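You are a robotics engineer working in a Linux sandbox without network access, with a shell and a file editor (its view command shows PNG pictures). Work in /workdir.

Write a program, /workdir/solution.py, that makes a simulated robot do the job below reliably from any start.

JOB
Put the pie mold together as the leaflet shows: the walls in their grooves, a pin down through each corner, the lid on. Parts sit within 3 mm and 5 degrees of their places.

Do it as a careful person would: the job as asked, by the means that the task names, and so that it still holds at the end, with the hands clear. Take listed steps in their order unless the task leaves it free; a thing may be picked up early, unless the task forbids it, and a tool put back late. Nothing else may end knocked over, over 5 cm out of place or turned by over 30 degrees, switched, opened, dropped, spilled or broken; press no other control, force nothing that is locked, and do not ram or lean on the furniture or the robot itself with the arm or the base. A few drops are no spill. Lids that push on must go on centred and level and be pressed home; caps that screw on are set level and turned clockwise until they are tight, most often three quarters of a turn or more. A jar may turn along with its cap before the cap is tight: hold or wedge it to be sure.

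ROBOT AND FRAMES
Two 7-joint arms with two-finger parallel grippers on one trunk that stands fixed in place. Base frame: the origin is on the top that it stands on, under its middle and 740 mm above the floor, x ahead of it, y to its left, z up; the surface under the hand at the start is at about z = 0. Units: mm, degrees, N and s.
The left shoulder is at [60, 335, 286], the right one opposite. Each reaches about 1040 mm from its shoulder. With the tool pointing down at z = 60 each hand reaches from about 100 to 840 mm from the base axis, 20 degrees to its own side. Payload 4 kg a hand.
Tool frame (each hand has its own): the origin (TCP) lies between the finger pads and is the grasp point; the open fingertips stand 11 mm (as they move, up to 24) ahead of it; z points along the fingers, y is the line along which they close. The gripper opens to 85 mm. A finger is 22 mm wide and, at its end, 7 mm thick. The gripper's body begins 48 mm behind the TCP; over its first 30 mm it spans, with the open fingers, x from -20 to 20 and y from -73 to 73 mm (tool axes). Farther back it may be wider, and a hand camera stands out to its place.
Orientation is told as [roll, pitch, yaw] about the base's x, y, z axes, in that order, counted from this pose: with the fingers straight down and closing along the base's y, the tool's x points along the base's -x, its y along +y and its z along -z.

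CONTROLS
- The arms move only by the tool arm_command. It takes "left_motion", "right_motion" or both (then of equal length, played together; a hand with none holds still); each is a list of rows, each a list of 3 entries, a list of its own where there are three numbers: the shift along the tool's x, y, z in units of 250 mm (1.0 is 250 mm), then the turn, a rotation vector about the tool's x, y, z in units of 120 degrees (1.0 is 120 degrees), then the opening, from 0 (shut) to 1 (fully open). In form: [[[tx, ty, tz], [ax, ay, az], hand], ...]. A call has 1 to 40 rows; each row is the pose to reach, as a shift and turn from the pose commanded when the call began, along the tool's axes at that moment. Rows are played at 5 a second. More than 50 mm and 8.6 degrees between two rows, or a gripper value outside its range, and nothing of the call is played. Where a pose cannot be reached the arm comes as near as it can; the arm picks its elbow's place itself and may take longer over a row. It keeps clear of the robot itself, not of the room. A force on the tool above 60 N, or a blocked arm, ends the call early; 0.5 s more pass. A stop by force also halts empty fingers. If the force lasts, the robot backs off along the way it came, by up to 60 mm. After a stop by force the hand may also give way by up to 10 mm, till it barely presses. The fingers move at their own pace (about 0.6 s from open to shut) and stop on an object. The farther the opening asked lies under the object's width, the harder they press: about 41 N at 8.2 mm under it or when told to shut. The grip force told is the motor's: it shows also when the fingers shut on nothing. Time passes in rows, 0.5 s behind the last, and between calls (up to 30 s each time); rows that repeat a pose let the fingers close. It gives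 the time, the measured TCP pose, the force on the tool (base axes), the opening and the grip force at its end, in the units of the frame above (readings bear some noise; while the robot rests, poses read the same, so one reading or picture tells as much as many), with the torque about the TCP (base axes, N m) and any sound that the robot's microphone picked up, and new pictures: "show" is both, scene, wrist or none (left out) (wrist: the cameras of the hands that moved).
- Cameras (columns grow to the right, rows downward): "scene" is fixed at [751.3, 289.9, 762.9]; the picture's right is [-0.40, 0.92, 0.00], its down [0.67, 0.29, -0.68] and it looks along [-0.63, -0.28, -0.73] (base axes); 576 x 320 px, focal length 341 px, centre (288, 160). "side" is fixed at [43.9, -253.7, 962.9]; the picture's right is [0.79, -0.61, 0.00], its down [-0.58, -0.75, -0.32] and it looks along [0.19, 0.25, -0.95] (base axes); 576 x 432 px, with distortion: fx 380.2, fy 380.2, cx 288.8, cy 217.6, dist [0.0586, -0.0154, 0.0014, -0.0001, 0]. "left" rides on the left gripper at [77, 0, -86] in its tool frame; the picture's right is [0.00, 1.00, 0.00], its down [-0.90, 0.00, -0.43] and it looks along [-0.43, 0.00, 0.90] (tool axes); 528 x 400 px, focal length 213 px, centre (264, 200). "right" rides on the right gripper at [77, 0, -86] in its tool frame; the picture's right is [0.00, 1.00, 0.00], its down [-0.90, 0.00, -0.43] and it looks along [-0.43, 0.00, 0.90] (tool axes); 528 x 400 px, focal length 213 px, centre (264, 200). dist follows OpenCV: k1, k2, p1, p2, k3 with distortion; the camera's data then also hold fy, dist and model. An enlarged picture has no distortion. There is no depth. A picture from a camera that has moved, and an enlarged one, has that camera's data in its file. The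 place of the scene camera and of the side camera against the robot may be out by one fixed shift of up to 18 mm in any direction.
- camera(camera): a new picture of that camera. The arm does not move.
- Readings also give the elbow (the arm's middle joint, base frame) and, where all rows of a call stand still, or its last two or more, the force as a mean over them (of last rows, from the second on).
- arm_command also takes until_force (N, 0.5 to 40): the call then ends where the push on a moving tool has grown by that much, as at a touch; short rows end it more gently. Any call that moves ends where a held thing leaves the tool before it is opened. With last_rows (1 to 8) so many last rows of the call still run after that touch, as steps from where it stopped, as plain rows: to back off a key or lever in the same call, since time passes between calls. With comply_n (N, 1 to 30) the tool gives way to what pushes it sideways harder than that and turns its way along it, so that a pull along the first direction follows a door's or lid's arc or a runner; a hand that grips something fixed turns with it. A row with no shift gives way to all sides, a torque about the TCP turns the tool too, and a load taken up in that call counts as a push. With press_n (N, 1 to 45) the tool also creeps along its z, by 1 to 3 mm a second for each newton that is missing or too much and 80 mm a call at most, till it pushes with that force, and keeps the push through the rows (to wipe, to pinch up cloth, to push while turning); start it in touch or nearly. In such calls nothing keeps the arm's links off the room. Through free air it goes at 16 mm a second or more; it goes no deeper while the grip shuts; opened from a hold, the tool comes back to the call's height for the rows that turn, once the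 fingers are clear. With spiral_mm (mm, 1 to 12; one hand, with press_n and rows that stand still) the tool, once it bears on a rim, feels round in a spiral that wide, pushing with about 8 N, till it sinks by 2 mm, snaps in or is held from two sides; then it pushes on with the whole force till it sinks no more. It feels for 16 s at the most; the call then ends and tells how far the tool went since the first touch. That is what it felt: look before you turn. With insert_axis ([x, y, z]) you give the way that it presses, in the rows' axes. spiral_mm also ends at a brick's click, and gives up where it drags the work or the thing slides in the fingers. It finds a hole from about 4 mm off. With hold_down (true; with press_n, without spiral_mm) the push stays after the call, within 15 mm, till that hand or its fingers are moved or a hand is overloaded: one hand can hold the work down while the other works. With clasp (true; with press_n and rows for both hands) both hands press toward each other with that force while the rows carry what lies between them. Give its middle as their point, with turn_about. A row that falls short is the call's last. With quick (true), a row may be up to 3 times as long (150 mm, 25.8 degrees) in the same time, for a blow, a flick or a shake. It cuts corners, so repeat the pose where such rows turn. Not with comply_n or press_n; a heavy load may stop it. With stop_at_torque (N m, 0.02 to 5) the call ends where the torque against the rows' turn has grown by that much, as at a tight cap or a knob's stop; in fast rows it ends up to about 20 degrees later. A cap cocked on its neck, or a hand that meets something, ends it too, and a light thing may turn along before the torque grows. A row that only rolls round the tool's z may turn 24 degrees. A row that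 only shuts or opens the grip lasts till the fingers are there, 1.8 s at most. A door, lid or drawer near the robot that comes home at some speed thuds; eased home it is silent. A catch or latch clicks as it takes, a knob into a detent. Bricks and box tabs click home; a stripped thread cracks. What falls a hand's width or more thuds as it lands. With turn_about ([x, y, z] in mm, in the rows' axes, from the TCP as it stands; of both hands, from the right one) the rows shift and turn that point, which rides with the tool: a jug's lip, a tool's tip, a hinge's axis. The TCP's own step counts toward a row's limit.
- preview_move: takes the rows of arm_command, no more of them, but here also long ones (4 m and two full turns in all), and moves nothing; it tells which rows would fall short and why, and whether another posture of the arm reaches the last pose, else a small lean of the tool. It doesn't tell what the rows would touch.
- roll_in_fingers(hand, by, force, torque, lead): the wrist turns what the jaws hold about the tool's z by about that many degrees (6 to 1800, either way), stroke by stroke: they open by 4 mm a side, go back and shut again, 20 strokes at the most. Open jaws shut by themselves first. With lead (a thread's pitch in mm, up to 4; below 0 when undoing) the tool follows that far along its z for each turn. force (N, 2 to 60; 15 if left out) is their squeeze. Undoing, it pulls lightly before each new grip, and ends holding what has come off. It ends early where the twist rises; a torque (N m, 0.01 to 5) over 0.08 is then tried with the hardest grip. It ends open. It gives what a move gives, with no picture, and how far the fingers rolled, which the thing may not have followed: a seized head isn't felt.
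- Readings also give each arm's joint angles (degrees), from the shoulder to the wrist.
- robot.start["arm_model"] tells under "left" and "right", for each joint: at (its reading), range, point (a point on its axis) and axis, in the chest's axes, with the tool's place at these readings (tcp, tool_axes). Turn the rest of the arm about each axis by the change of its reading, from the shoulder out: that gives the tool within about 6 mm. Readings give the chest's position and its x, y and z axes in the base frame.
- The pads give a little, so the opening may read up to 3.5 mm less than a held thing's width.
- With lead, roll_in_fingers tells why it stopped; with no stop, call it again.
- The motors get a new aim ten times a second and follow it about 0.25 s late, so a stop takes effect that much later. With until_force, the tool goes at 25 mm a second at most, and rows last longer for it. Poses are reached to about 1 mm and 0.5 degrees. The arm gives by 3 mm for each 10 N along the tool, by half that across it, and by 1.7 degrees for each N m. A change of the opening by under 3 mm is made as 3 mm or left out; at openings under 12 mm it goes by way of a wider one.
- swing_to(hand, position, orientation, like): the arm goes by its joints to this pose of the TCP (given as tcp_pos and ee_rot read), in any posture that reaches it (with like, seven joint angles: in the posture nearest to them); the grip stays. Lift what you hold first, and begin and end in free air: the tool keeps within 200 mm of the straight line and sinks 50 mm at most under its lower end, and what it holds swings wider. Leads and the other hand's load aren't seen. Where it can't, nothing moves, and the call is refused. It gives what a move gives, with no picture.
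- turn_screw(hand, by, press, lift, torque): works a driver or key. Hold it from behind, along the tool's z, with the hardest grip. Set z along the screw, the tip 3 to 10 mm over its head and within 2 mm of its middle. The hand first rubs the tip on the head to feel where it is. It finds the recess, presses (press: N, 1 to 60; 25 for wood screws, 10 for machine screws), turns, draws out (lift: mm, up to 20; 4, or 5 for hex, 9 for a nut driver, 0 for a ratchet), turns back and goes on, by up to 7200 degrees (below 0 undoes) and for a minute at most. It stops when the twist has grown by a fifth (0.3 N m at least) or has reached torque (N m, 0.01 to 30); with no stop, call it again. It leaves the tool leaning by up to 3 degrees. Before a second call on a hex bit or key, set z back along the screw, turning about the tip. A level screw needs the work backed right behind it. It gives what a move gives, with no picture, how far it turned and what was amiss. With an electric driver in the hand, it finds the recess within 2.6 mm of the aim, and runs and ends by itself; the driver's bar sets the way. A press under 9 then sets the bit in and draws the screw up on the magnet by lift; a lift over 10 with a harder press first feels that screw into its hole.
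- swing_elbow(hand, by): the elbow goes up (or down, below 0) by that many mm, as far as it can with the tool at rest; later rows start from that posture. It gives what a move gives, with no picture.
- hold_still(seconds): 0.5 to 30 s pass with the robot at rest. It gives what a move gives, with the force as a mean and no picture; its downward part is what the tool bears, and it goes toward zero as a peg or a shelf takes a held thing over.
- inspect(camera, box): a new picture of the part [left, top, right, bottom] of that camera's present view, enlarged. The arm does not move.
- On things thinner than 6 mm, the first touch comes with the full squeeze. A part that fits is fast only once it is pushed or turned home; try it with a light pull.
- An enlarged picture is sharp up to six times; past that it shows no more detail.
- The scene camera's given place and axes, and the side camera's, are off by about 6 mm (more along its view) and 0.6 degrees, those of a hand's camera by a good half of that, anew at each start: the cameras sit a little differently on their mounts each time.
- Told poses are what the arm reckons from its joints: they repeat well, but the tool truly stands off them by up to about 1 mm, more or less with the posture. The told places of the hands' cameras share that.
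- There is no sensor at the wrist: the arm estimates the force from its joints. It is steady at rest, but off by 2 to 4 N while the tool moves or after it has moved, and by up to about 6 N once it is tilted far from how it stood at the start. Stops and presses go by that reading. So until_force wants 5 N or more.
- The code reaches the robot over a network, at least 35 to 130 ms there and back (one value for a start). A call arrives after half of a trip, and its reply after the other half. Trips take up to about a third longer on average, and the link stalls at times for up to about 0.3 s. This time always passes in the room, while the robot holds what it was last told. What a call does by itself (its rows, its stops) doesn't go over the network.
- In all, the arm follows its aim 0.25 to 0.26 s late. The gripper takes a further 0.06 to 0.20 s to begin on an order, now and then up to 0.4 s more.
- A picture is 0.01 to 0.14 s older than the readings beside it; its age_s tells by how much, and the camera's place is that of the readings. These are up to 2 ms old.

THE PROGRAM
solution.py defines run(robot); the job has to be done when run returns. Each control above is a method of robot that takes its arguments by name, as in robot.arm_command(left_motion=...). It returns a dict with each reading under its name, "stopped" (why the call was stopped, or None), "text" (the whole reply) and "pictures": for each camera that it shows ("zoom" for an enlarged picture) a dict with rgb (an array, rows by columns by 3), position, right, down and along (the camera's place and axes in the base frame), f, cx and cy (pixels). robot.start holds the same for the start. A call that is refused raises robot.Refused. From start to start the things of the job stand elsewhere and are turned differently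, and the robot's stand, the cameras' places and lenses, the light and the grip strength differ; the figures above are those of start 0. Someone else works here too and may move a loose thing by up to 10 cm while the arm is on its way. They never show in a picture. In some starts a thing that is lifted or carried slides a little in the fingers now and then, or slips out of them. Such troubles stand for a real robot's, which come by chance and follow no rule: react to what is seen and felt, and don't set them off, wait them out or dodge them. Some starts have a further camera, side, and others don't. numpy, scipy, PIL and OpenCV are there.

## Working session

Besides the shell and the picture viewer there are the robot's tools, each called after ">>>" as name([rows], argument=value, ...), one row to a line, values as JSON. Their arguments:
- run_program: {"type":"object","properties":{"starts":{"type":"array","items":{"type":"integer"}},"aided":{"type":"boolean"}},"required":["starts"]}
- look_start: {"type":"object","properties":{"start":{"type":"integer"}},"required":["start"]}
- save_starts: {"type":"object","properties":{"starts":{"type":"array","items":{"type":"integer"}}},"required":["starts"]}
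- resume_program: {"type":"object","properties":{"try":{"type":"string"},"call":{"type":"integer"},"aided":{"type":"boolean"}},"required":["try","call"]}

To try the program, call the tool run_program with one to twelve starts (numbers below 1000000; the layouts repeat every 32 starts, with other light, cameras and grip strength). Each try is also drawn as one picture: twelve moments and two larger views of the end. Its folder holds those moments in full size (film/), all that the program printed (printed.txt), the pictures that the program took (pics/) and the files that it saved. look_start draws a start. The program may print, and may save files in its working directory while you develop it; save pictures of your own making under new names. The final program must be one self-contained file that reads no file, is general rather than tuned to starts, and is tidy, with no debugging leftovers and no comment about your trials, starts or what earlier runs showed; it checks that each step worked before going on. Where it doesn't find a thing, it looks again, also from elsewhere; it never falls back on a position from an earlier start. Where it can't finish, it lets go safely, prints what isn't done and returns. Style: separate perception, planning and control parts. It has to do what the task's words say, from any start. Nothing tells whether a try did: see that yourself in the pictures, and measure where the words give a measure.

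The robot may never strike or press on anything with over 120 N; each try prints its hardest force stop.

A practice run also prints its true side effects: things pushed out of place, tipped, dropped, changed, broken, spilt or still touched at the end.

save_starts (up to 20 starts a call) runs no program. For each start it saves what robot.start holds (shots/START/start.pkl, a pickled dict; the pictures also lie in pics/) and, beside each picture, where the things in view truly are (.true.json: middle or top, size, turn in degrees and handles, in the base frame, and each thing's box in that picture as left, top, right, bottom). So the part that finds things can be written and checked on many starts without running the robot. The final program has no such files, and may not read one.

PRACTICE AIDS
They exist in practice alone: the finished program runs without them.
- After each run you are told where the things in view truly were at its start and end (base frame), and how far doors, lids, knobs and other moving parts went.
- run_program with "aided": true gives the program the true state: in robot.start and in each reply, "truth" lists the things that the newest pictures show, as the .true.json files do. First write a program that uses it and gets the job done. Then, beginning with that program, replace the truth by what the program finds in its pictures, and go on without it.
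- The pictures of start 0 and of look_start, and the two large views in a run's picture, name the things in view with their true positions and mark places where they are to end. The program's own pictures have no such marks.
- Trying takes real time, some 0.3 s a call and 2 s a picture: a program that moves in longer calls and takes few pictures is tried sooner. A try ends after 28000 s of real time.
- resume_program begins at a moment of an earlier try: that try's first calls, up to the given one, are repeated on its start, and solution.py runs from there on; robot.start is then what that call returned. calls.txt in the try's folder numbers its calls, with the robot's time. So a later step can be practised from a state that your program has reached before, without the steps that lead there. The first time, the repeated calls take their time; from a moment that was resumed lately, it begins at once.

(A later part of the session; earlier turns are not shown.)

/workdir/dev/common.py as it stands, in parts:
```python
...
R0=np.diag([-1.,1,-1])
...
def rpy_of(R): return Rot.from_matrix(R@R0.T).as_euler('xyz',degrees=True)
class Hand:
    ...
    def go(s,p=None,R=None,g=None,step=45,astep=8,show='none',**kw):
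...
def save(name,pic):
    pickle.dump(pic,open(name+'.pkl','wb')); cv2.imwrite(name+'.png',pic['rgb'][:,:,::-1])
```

```bash
cd /workdir && cat > dev/mont.py <<'E'
import sys,cv2,numpy as np,glob
# mont.py cols scale [rot] files...
cols=int(sys.argv[1]);sc=float(sys.argv[2]);a=sys.argv[3:]
rot=a[0]=='rot'
if rot:a=a[1:]
ims=[cv2.imread(f) for f in a]
if rot: ims=[i[::-1,::-1] for i in ims]
H=max(i.shape[0] for i in ims);W=max(i.shape[1] for i in ims)
ims=[np.pad(i,((0,H-i.shape[0]),(0,W-i.shape[1]),(0,0))) for i in ims]
while len(ims)%cols: ims.append(np.zeros_like(ims[0]))
m=np.vstack([np.hstack(ims[i:i+cols]) for i in range(0,len(ims),cols)])
if sc!=1:m=cv2.resize(m,None,fx=sc,fy=sc,interpolation=cv2.INTER_AREA if sc<1 else cv2.INTER_CUBIC)
cv2.imwrite('/workdir/dev/m.png',m)
E
cd runs/004_start0; python3 ../../dev/mont.py 3 1 rot lf[0-6].png leaf.png; cp ../../dev/m.png ../../dev/m1.png;  python3 ../../dev/mont.py 2 1.3 rot w.png w0.png w1.png w2.png
```

```text
(no output)
```

View /workdir/dev/m1.png

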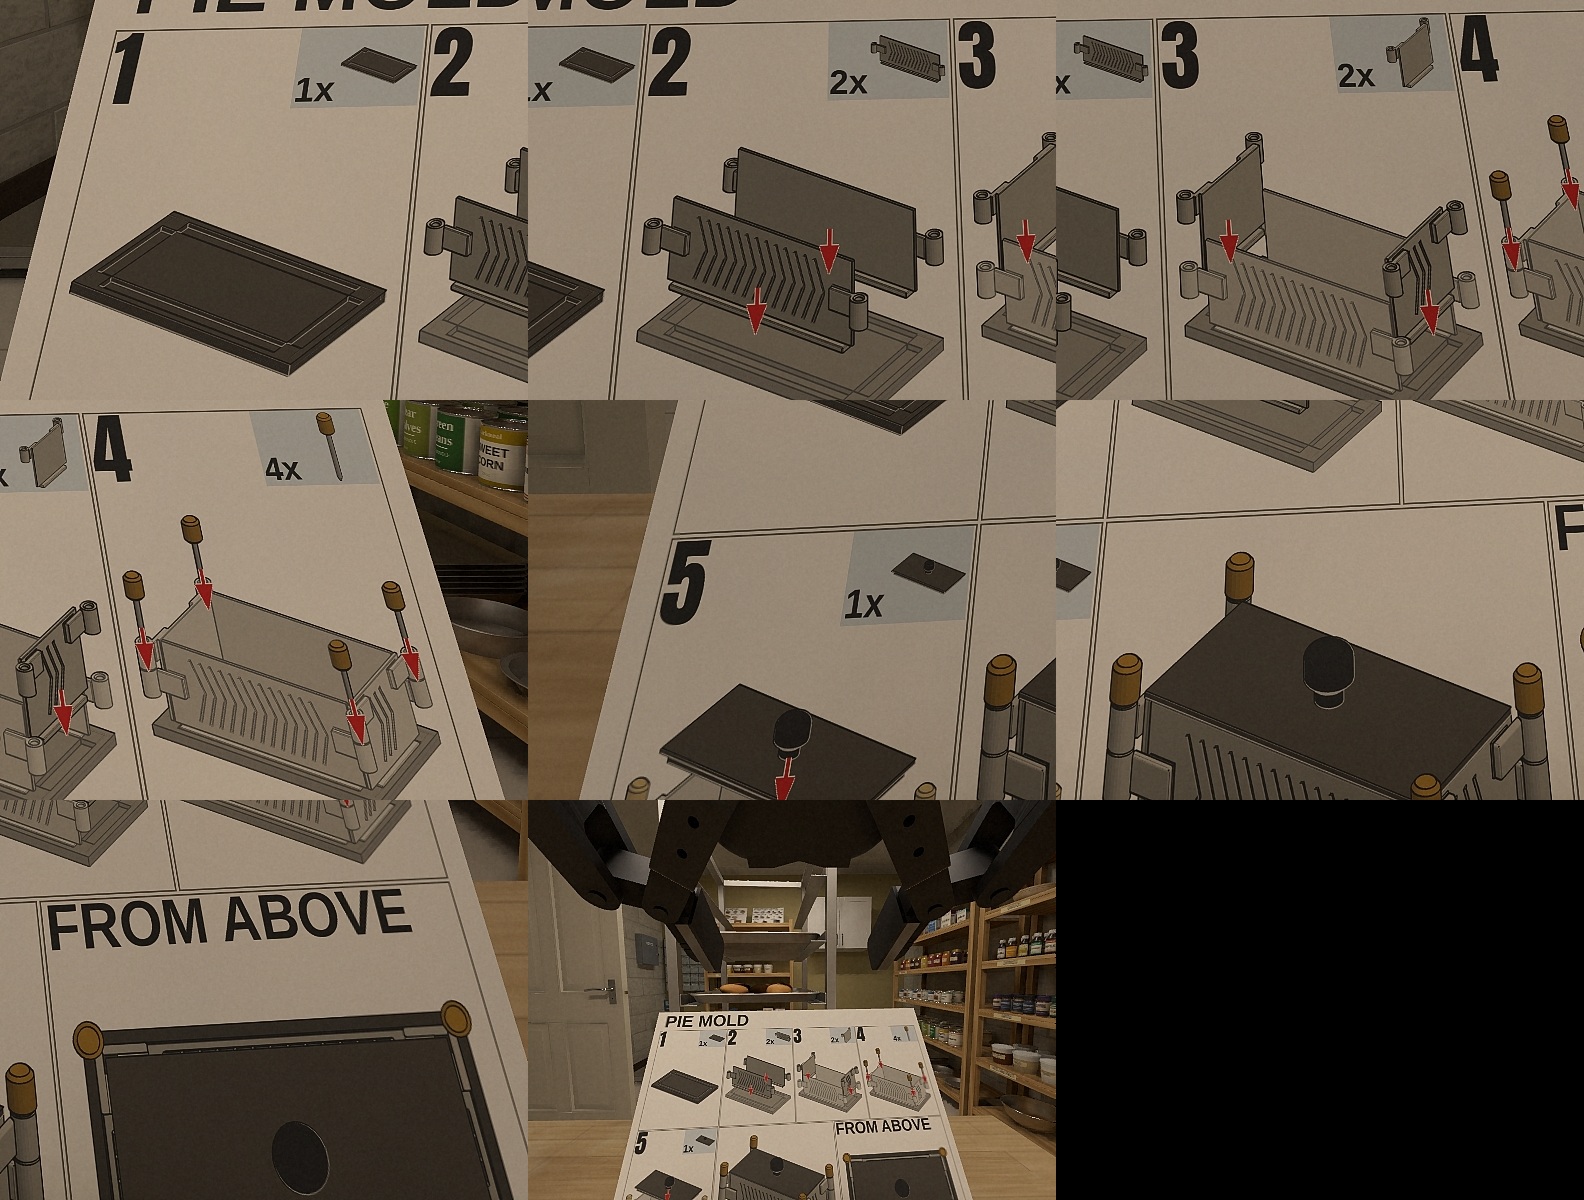

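View /workdir/dev/m.png

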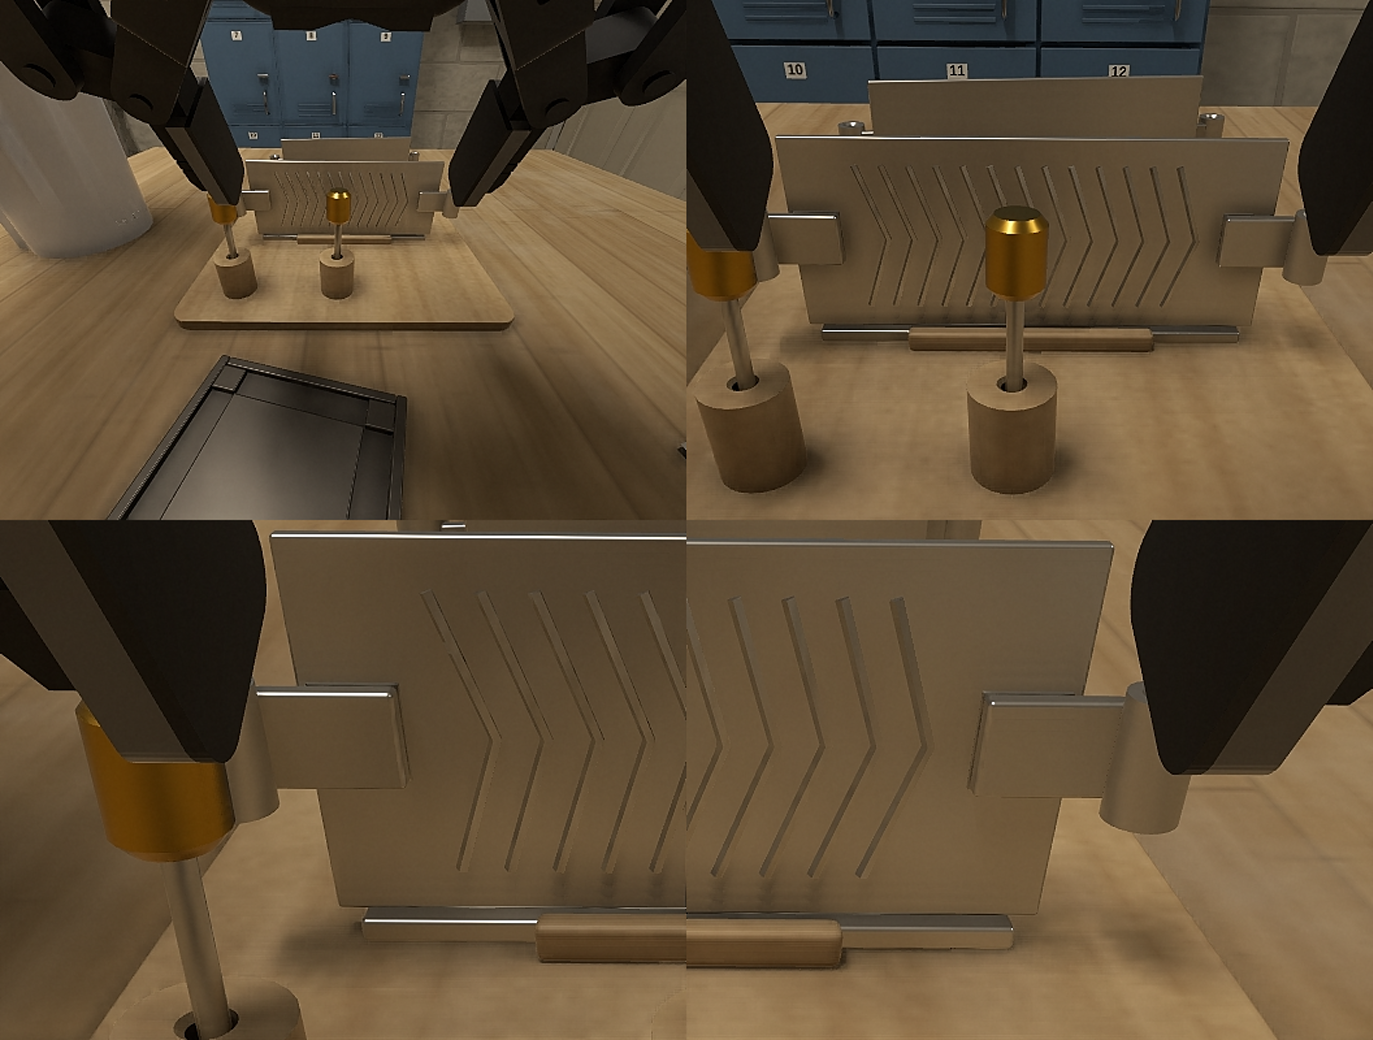

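```bash
cd /workdir && cat >> dev/common.py <<'E'
def proj(pic,P):
    d=np.array(P,float)-pic['position']; z=d@pic['along']
    return np.array([pic['cx']+pic['f']*(d@pic['right'])/z, pic['cy']+pic['f']*(d@pic['down'])/z]),z
def zoom(robot,cam,pic,P,w,name,o0=None):
    (u,v),z=proj(pic,P); hw=w/2*pic['f']/z; hh=hw*400/528
    o=robot.inspect(camera=cam,box=[int(max(0,u-hw)),int(max(0,v-hh)),int(min(528,u+hw)),int(min(400,v+hh))]); p=o['pictures']['zoom']
    for k in ('tcp','rpy','hand','opening'): p[k]=pic.get(k)
    save(name,p)
def RZ(a): return Rot.from_euler('z',a,degrees=True).as_matrix()
def RY(a): return Rot.from_euler('y',a,degrees=True).as_matrix()
def RX(a): return Rot.from_euler('x',a,degrees=True).as_matrix()
def view_pose(T,dist,yaw,elev,off=0):
    """camera looks along heading yaw, down by elev; off: degrees that the target lies above the optical axis in the picture"""
    R=RZ(yaw)@RY(-(64.5+off-elev))@R0
    d=RZ(yaw)@np.array([np.cos(np.radians(elev)),0,-np.sin(np.radians(elev))])
    C=np.array(T,float)-dist*d
    return C-R@np.array([77,0,-86.]),R
def shoot(h,name):
    o=h.r.camera(camera=h.n); p=o['pictures'][h.n]
    o2=h.r.hold_still(seconds=0.5)
    p.update(tcp=o2[h.n+'_tcp_pos'],rpy=o2[h.n+'_ee_rot'],hand=h.n,opening=o2[h.n+'_opening']); save(name,p); return p
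def swing(h,p,R):
    try:
        o=h.r.swing_to(hand=h.n,position=[float(x) for x in p],orientation=[float(x) for x in rpy_of(R)])
    except h.r.Refused as e:
        print('refused',e); return False
    h.p,h.R=np.array(p,float),R; print('swing',np.round(p),o[h.n+'_tcp_pos'],o[h.n+'_ee_rot'],o[h.n+'_joint angles'],o['stopped'],o['clock']); return True
E
cat dev/common.py > solution.py; cat >> solution.py <<'E'
def series(robot,h,tag,T,views,ws):
    for i,(dist,yaw,elev,off) in enumerate(views):
        p,R=view_pose(T,dist,yaw,elev,off)
        up=p.copy(); up[2]=max(p[2],220)
        h.go([h.p[0],h.p[1],max(h.p[2],220)])
        if not swing(h,up,R): continue
        h.go(p,R); robot.hold_still(seconds=0.5)
        pic=shoot(h,f'{tag}{i}')
        for j,(P,w) in enumerate(ws): zoom(robot,h.n,pic,P,w,f'{tag}{i}_{j}')
def run(robot):
    L=Hand(robot,'left');R=Hand(robot,'right')
    R.go([350,-330,330])
    series(robot,L,'lw',[298,438,35],[(200,7,90,25),(200,97,90,25),(200,187,90,25),(200,187,35,0),(200,97,40,0),(200,-83,40,0)],[([298,438,35],220),([225,429,35],100),([371,447,35],100)])
    series(robot,L,'b',[257,92,4],[(200,-14,90,25),(200,76,90,25),(200,166,90,25),(200,-14,50,10),(200,76,50,10)],[([257,92,4],220),([257-18-35,92-73+9,4],70),([257+18+35,92+73-9,4],70)])
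    L.go([L.p[0],L.p[1],300]); swing(L,[350,350,330],R0)
    series(robot,R,'sw',[264,-289,35],[(200,20,90,25),(200,110,90,25),(200,200,35,0),(200,110,40,0),(200,-70,40,0)],[([264,-289,35],130)])
    series(robot,R,'lid',[357,-155,20],[(200,0,90,25),(200,90,90,25),(200,90,35,0),(220,0,40,0)],[([357,-155,20],190),([357,-155,25],60),([357-38,-155-78,12],50)])
    series(robot,R,'pin',[211,-79,50],[(200,0,90,25),(170,90,35,0)],[([211,-79,45],110)])
E
```

```text
(no output)
```

>>> run_program(starts=[0], aided=true)

```text
start 0: the program ran to its end; ended at 238 s after 187 calls; force stops 0; side effects: none; picture: runs/005_start0/film.png
truly, at the start (base frame, mm): pie mold base middle [257.0, 92.0, 4.0], turned -104.0 degrees; long mold wall middle [295.0, 304.0, 41.0], turned 0.0 degrees; short mold wall middle [264.0, -289.0, 33.0], turned 20.0 degrees; long mold wall middle [298.0, 438.0, 33.0], turned -173.0 degrees; short mold wall middle [131.0, -201.0, 33.0], turned 62.0 degrees; corner pin middle [226.0, 241.0, 42.0], turned -90.0 degrees; corner pin middle [291.0, 241.0, 42.0], turned -90.0 degrees; corner pin middle [211.0, -79.0, 42.0], turned -90.0 degrees; corner pin middle [276.0, -79.0, 42.0], turned -90.0 degrees; pie mold lid middle [357.0, -155.0, 24.0], turned -90.0 degrees; leaflet middle [540.0, -57.0, 133.0], turned -87.0 degrees; mold parts board middle [295.0, -150.0, 17.0], turned -90.0 degrees; mold parts board middle [295.0, 310.0, 17.0], turned -90.0 degrees; sweet bun middle [857.0, 109.0, 286.0]
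truly, at the end (base frame, mm): pie mold base middle [257.0, 92.0, 4.0], turned -104.0 degrees; long mold wall middle [295.0, 304.0, 41.0], turned 0.0 degrees; short mold wall middle [264.0, -289.0, 33.0], turned 20.0 degrees; long mold wall middle [298.0, 438.0, 33.0], turned -173.0 degrees; short mold wall middle [131.0, -201.0, 33.0], turned 62.0 degrees; corner pin middle [226.0, 241.0, 42.0], turned -90.0 degrees; corner pin middle [291.0, 241.0, 42.0], turned -90.0 degrees; corner pin middle [211.0, -79.0, 42.0], turned -90.0 degrees; corner pin middle [276.0, -79.0, 42.0], turned -90.0 degrees; pie mold lid middle [357.0, -155.0, 24.0], turned -90.0 degrees; mold parts board middle [295.0, -150.0, 17.0], turned -90.0 degrees; mold parts board middle [295.0, 310.0, 17.0], turned -90.0 degrees; leaflet middle [540.0, -57.0, 133.0], turned -87.0 degrees
 [0.2, -29.1, -160.3] [0.3, -1.6, -2.3] 85.3 None
swing [ 280. -334.  220.] [280.7, -333.5, 220.4] [-0.2, -24.6, 110.1] [-26.3, 7.0, -0.8, 123.0, -18.2, 69.0, -35.0] None 148.8
right [ 280.2 -333.6  117.2] [279.8, -333.3, 117.3] [0.1, -24.7, 109.9] [-1.0, 0.8, 1.5] 85.3 None
right [ 280.2 -333.6  220. ] [280.0, -333.7, 221.0] [-0.1, -24.2, 109.8] [-1.9, 0.5, 0.5] 85.3 None
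swing [ 248. -244.  220.] [247.9, -244.7, 219.5] [0.2, -24.4, -70.0] [41.0, 2.1, -14.1, 128.7, 22.4, 65.6, 42.6] None 158.6
right [ 247.8 -244.4  117.2] [247.6, -244.5, 117.2] [0.1, -24.5, -70.1] [-1.3, -2.0, -0.1] 85.3 None
right [ 247.8 -244.4  220. ] [246.9, -244.4, 220.6] [0.2, -24.3, -70.1] [-2.0, -1.0, -2.6] 85.3 None
swing [ 433. -155.  220.] [433.4, -155.1, 219.7] [0.1, 0.3, 0.1] [-17.3, 34.8, -66.4, 98.5, 33.6, 69.8, 122.4] None 168.5
right [ 433.2 -155.   133.3] [433.1, -154.3, 133.1] [0.0, 0.4, 0.1] [-1.2, -0.2, 0.5] 85.3 None
right [ 433.2 -155.   220. ] [433.5, -155.1, 220.4] [0.1, 0.1, 0.1] [-1.5, -0.5, -0.6] 85.3 None
swing [357. -79. 220.] [357.4, -78.7, 220.2] [0.2, 0.5, 90.2] [-90.8, -50.5, -83.2, 102.2, -49.5, 87.4, -75.3] None 184.0
right [357.  -78.8 133.3] [357.6, -79.3, 133.1] [0.2, 0.5, 90.2] [-1.2, -0.1, -0.4] 85.3 None
right [357.  -78.8 220. ] [357.0, -79.0, 220.4] [0.0, 0.4, 90.2] [-1.0, 0.8, -0.4] 85.3 None
swing [ 357. -209.  220.] [356.8, -209.6, 219.7] [0.2, -29.7, 90.0] [-34.5, 11.8, -32.4, 122.3, -29.7, 53.2, -68.2] None 192.5
right [ 357.  -209.5   97.8] [357.2, -209.5, 97.6] [0.3, -29.9, 90.0] [-2.4, 0.6, 2.2] 85.3 None
right [ 357.  -209.5  220. ] [356.3, -209.2, 219.5] [0.0, -29.5, 90.0] [-2.0, 1.4, 1.3] 85.3 None
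swing [ 294. -155.  220.] [294.5, -155.1, 220.1] [-0.2, -24.4, -0.1] [44.3, -4.4, -13.1, 134.5, 30.9, 40.6, 100.3] None 206.9
right [ 294.2 -155.   115.1] [295.3, -153.5, 116.2] [-0.2, -24.5, -0.1] [-1.1, 0.5, 1.9] 85.3 None
right [ 294.2 -155.   220. ] [293.6, -154.9, 219.4] [0.1, -24.4, 0.1] [-1.4, 0.9, -0.1] 85.3 None
swing [287. -79. 220.] [287.0, -78.9, 219.8] [-0.1, 0.5, 0.1] [8.3, 16.1, -48.2, 111.2, 13.6, 59.0, 117.5] None 219.0
right [287.2 -79.  163.3] [286.4, -78.7, 163.7] [-0.1, 0.5, 0.1] [0.1, 0.4, 0.2] 85.3 None
right [287.2 -79.  220. ] [286.9, -79.1, 220.3] [0.1, 0.3, 0.1] [-1.9, -0.5, -0.2] 85.3 None
swing [ 211. -109.  220.] [211.2, -109.0, 220.4] [-0.2, -29.5, 90.1] [-38.6, -14.4, -48.6, 140.3, -50.5, 56.0, -67.5] None 233.7
right [ 211.  -108.9  110.6] [212.3, -108.4, 181.2] [0.4, -29.3, 89.9] [-2.7, 1.1, 2.3] 85.3 None
```

```bash
cd /workdir/runs/005_start0; python3 ../../dev/mont.py 3 1 lw0_0.png lw0_1.png lw0_2.png lw3_0.png lw3_2.png lw1_1.png lw4_0.png lw4_1.png lw5_1.png; cp ../../dev/m.png ../../dev/m1.png;  python3 ../../dev/mont.py 3 1 b0_0.png b0_1.png b3_1.png  b3_0.png b3_2.png b4_1.png sw0_0.png sw2_0.png sw3_0.png
```

```text
(no output)
```

View /workdir/dev/m1.png

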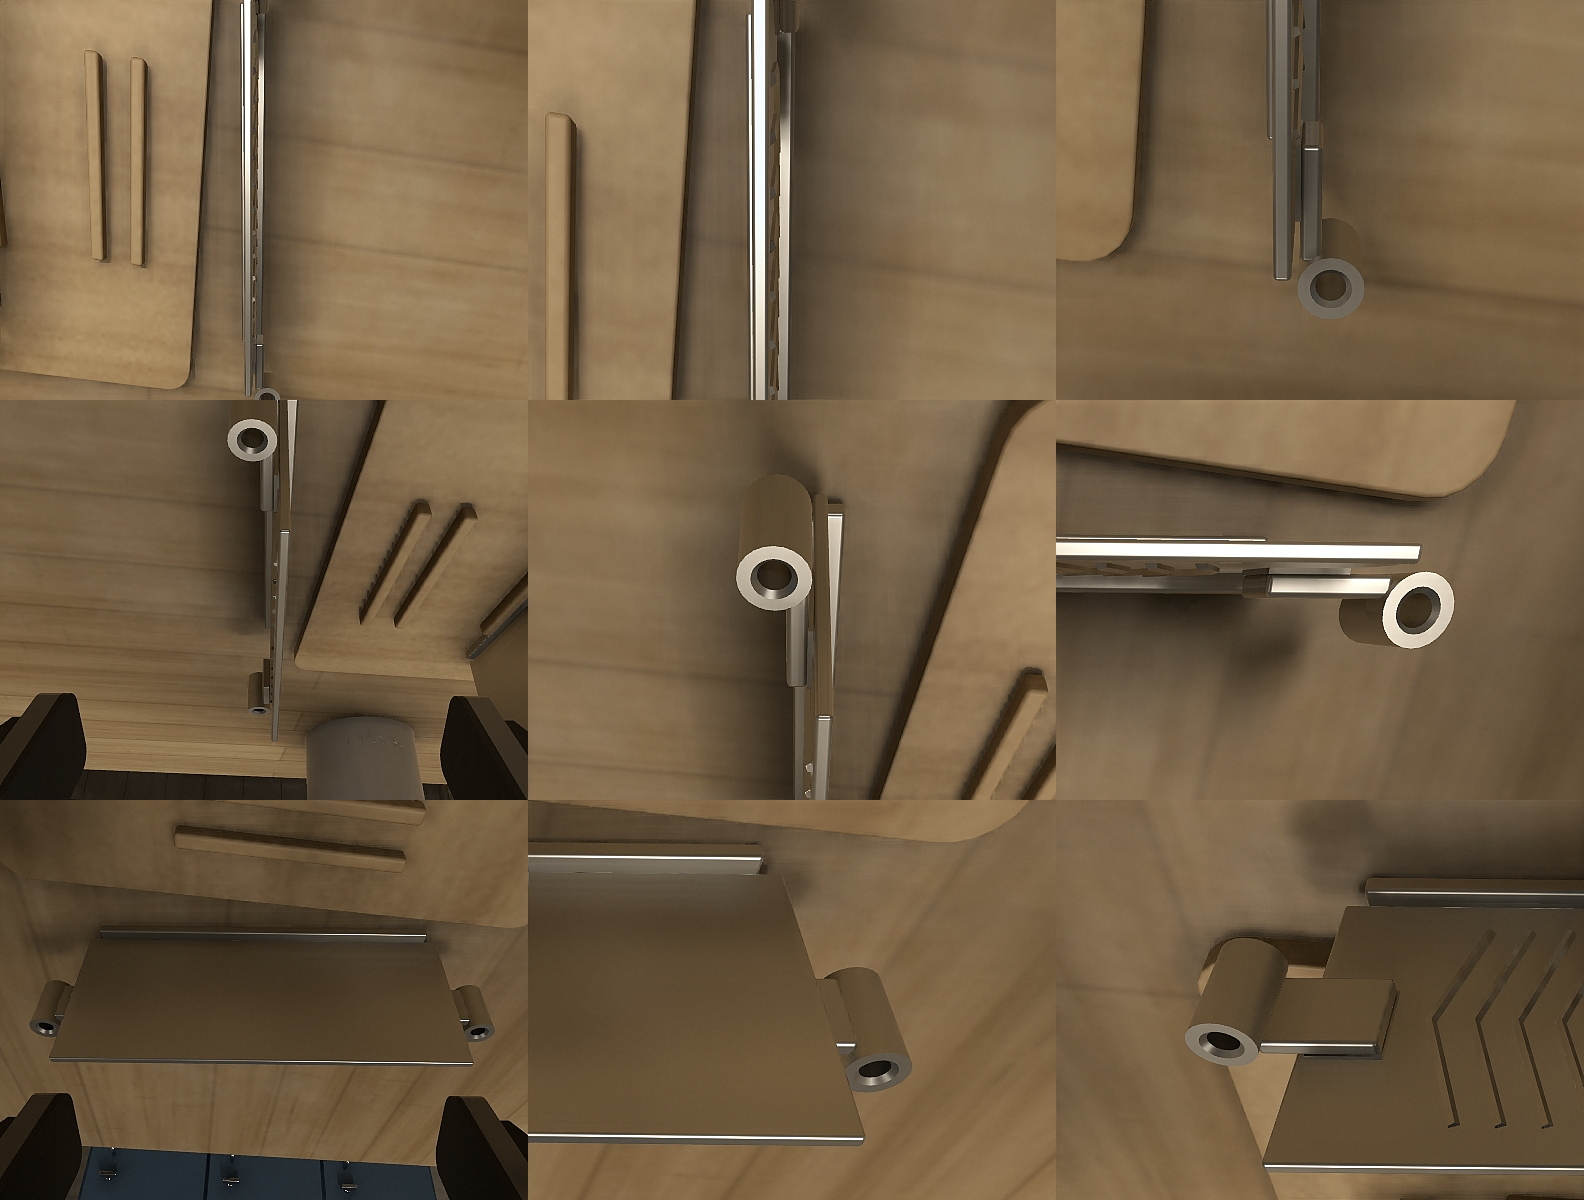

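View /workdir/dev/m.png

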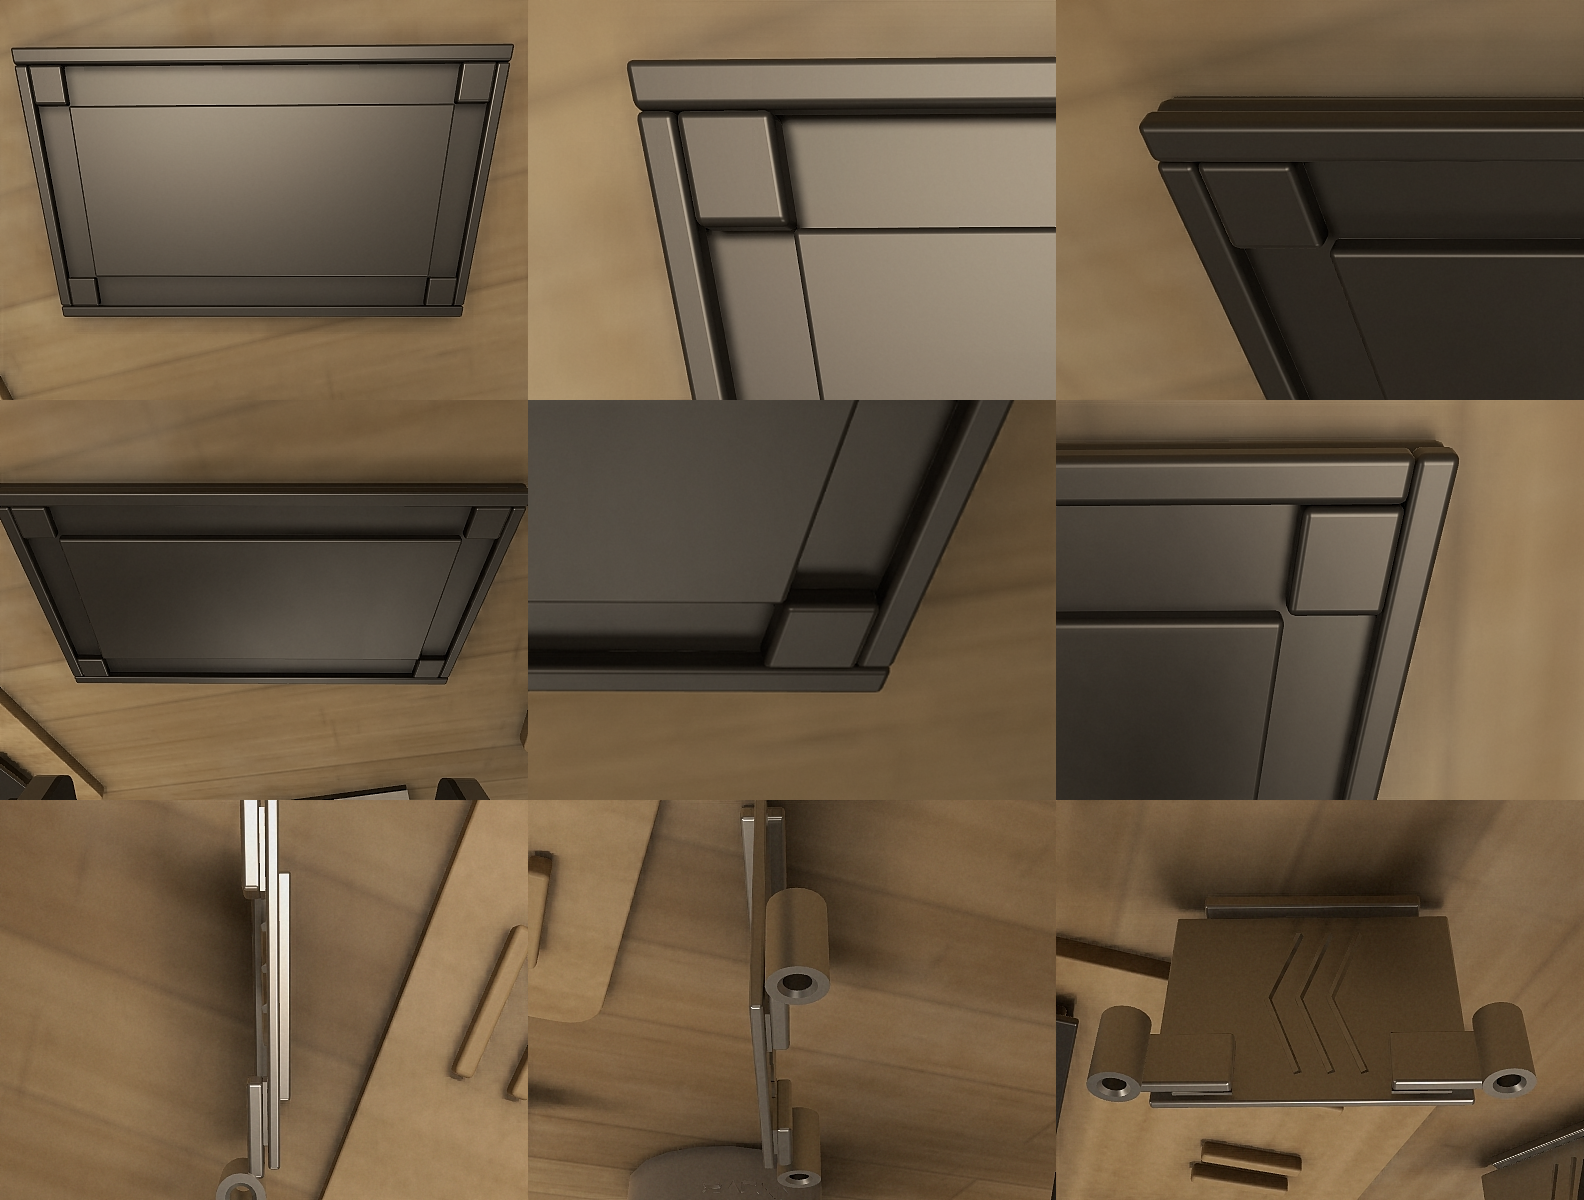

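```bash
cd /workdir/runs/005_start0; python3 ../../dev/mont.py 3 1 lid0_0.png lid2_0.png lid3_0.png lid3_1.png lid3_2.png pin1_0.png; grep -n "refused" printed.txt | head; head -20 printed.txt
```

```text
right [ 350. -330.  330.] [349.8, -329.5, 330.3] [0.2, -0.3, 0.1] [-0.8, 0.1, 0.1] 85.3 None
left [432.7 155.4 320.5] [432.7, 155.5, 320.4] [0.0, 0.0, 0.0] [0.0, -0.4, 0.1] 85.3 None
swing [374. 447. 220.] [373.0, 447.6, 220.4] [-0.1, 0.6, 7.1] [-70.3, 62.4, -110.5, 111.3, 56.2, 97.2, 124.6] None 7.8
left [373.7 447.3 148.3] [374.1, 447.0, 147.8] [0.1, 0.7, 7.0] [-0.1, -0.3, 1.3] 85.3 None
left [373.7 447.3 220. ] [373.4, 447.1, 220.4] [0.0, 0.5, 7.0] [-0.2, -1.5, -1.6] 85.3 None
swing [289. 514. 220.] [288.4, 514.3, 220.0] [0.0, 0.6, 97.0] [-96.6, 13.3, -66.4, 117.8, 13.9, 57.8, 106.2] None 15.5
left [288.7 513.7 148.3] [289.0, 513.2, 147.9] [0.2, 0.7, 96.9] [0.0, -0.5, 0.4] 85.3 None
left [288.7 513.7 220. ] [289.0, 514.1, 219.9] [0.0, 0.4, 96.9] [-0.6, -0.2, -2.0] 85.3 None
swing [222. 429. 220.] [222.4, 429.1, 220.2] [-0.1, 0.6, -173.0] [-114.2, -25.2, -54.3, 132.0, -23.0, 64.8, 65.8] None 23.1
left [222.3 428.7 148.3] [221.9, 428.8, 148.2] [0.0, 0.4, -173.0] [-1.1, -0.1, 0.1] 85.3 None
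left [222.3 428.7 220. ] [222.5, 428.8, 220.2] [-0.2, 0.8, -173.1] [-1.2, -0.2, -0.3] 85.3 None
swing [352. 445. 220.] [352.7, 444.6, 219.7] [0.0, -29.6, -173.0] [-36.7, 31.7, -30.5, 93.4, 14.9, 89.2, -5.3] None 32.5
left [352.1 444.6 112.8] [351.9, 444.2, 112.4] [0.0, -29.7, -173.0] [-0.9, -0.2, 0.5] 85.3 None
left [352.1 444.6 220. ] [352.2, 444.7, 220.2] [0.1, -29.2, -173.0] [0.2, -0.8, 0.0] 85.3 None
swing [304. 391. 220.] [303.9, 391.3, 219.6] [-0.1, -24.5, 96.9] [-0.3, 4.4, -15.3, 126.2, 27.2, 62.0, 52.4] None 41.3
left [303.8 390.9 117.2] [303.8, 391.0, 117.0] [0.0, -24.7, 96.9] [0.1, -0.6, 0.9] 85.3 None
left [303.8 390.9 220. ] [303.5, 390.6, 220.4] [-0.2, -24.4, 97.0] [-1.4, -0.3, -0.6] 85.3 None
swing [292. 485. 220.] [292.1, 484.7, 220.4] [-0.1, -24.3, -83.1] [-28.8, 15.3, 29.3, 113.7, -23.0, 74.3, -27.8] None 51.3
left [292.2 485.1 117.2] [292.1, 485.0, 117.2] [0.1, -24.6, -82.9] [-1.5, 0.5, -0.1] 85.3 None
left [292.2 485.1 220. ] [291.6, 485.1, 220.7] [0.3, -24.3, -82.9] [-0.5, 0.4, -0.9] 85.3 None
```

View /workdir/dev/m.png

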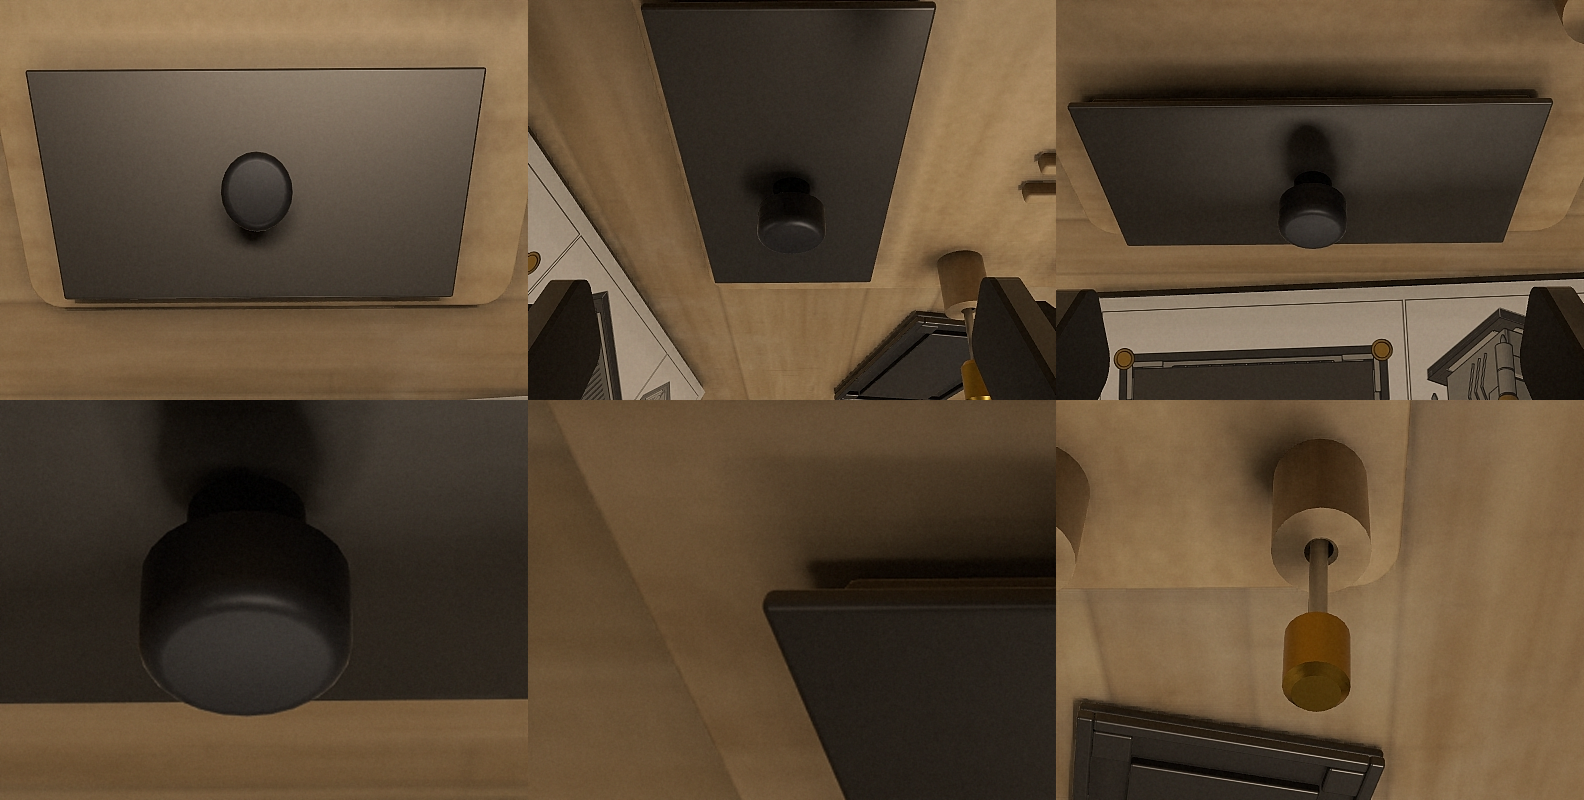

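```bash
cd /workdir && cat > dev/e1.py <<'E'
import cv2,numpy as np,pickle,sys
def edges(rgb,s=0.9,k=3.0):
    L=np.log(rgb.astype(np.float32)+12)
    L=cv2.GaussianBlur(L,(0,0),s)
    gx=cv2.Scharr(L,-1,1,0)/32; gy=cv2.Scharr(L,-1,0,1)/32
    a=(gx*gx).mean(2);b=(gx*gy).mean(2);c=(gy*gy).mean(2)
    a,b,c=[cv2.GaussianBlur(x,(0,0),0.5) for x in (a,b,c)]
    mag=np.sqrt(np.sqrt((a-c)**2+4*b*b)); th=0.5*np.arctan2(2*b,a-c)
    n=np.median(mag)
    e=cv2.Canny((mag*np.cos(th)*1e4).astype(np.int16),(mag*np.sin(th)*1e4).astype(np.int16),n*1e4*k*0.7,n*1e4*k*1.3,L2gradient=True)
    print(n)
    return e,mag
out=[]
for f in ['005_start0/lw4_0','005_start0/sw3_0','003_start0/short']:
    p=pickle.load(open('runs/'+f+'.pkl','rb')); e,m=edges(p['rgb'])
    out.append(np.vstack([e,(255*m/(m+0.02)).astype(np.uint8)]))
cv2.imwrite('dev/m.png',np.hstack(out))
E
python3 dev/e1.py
```

```text
0.007587366
0.009642919
0.015523553
```

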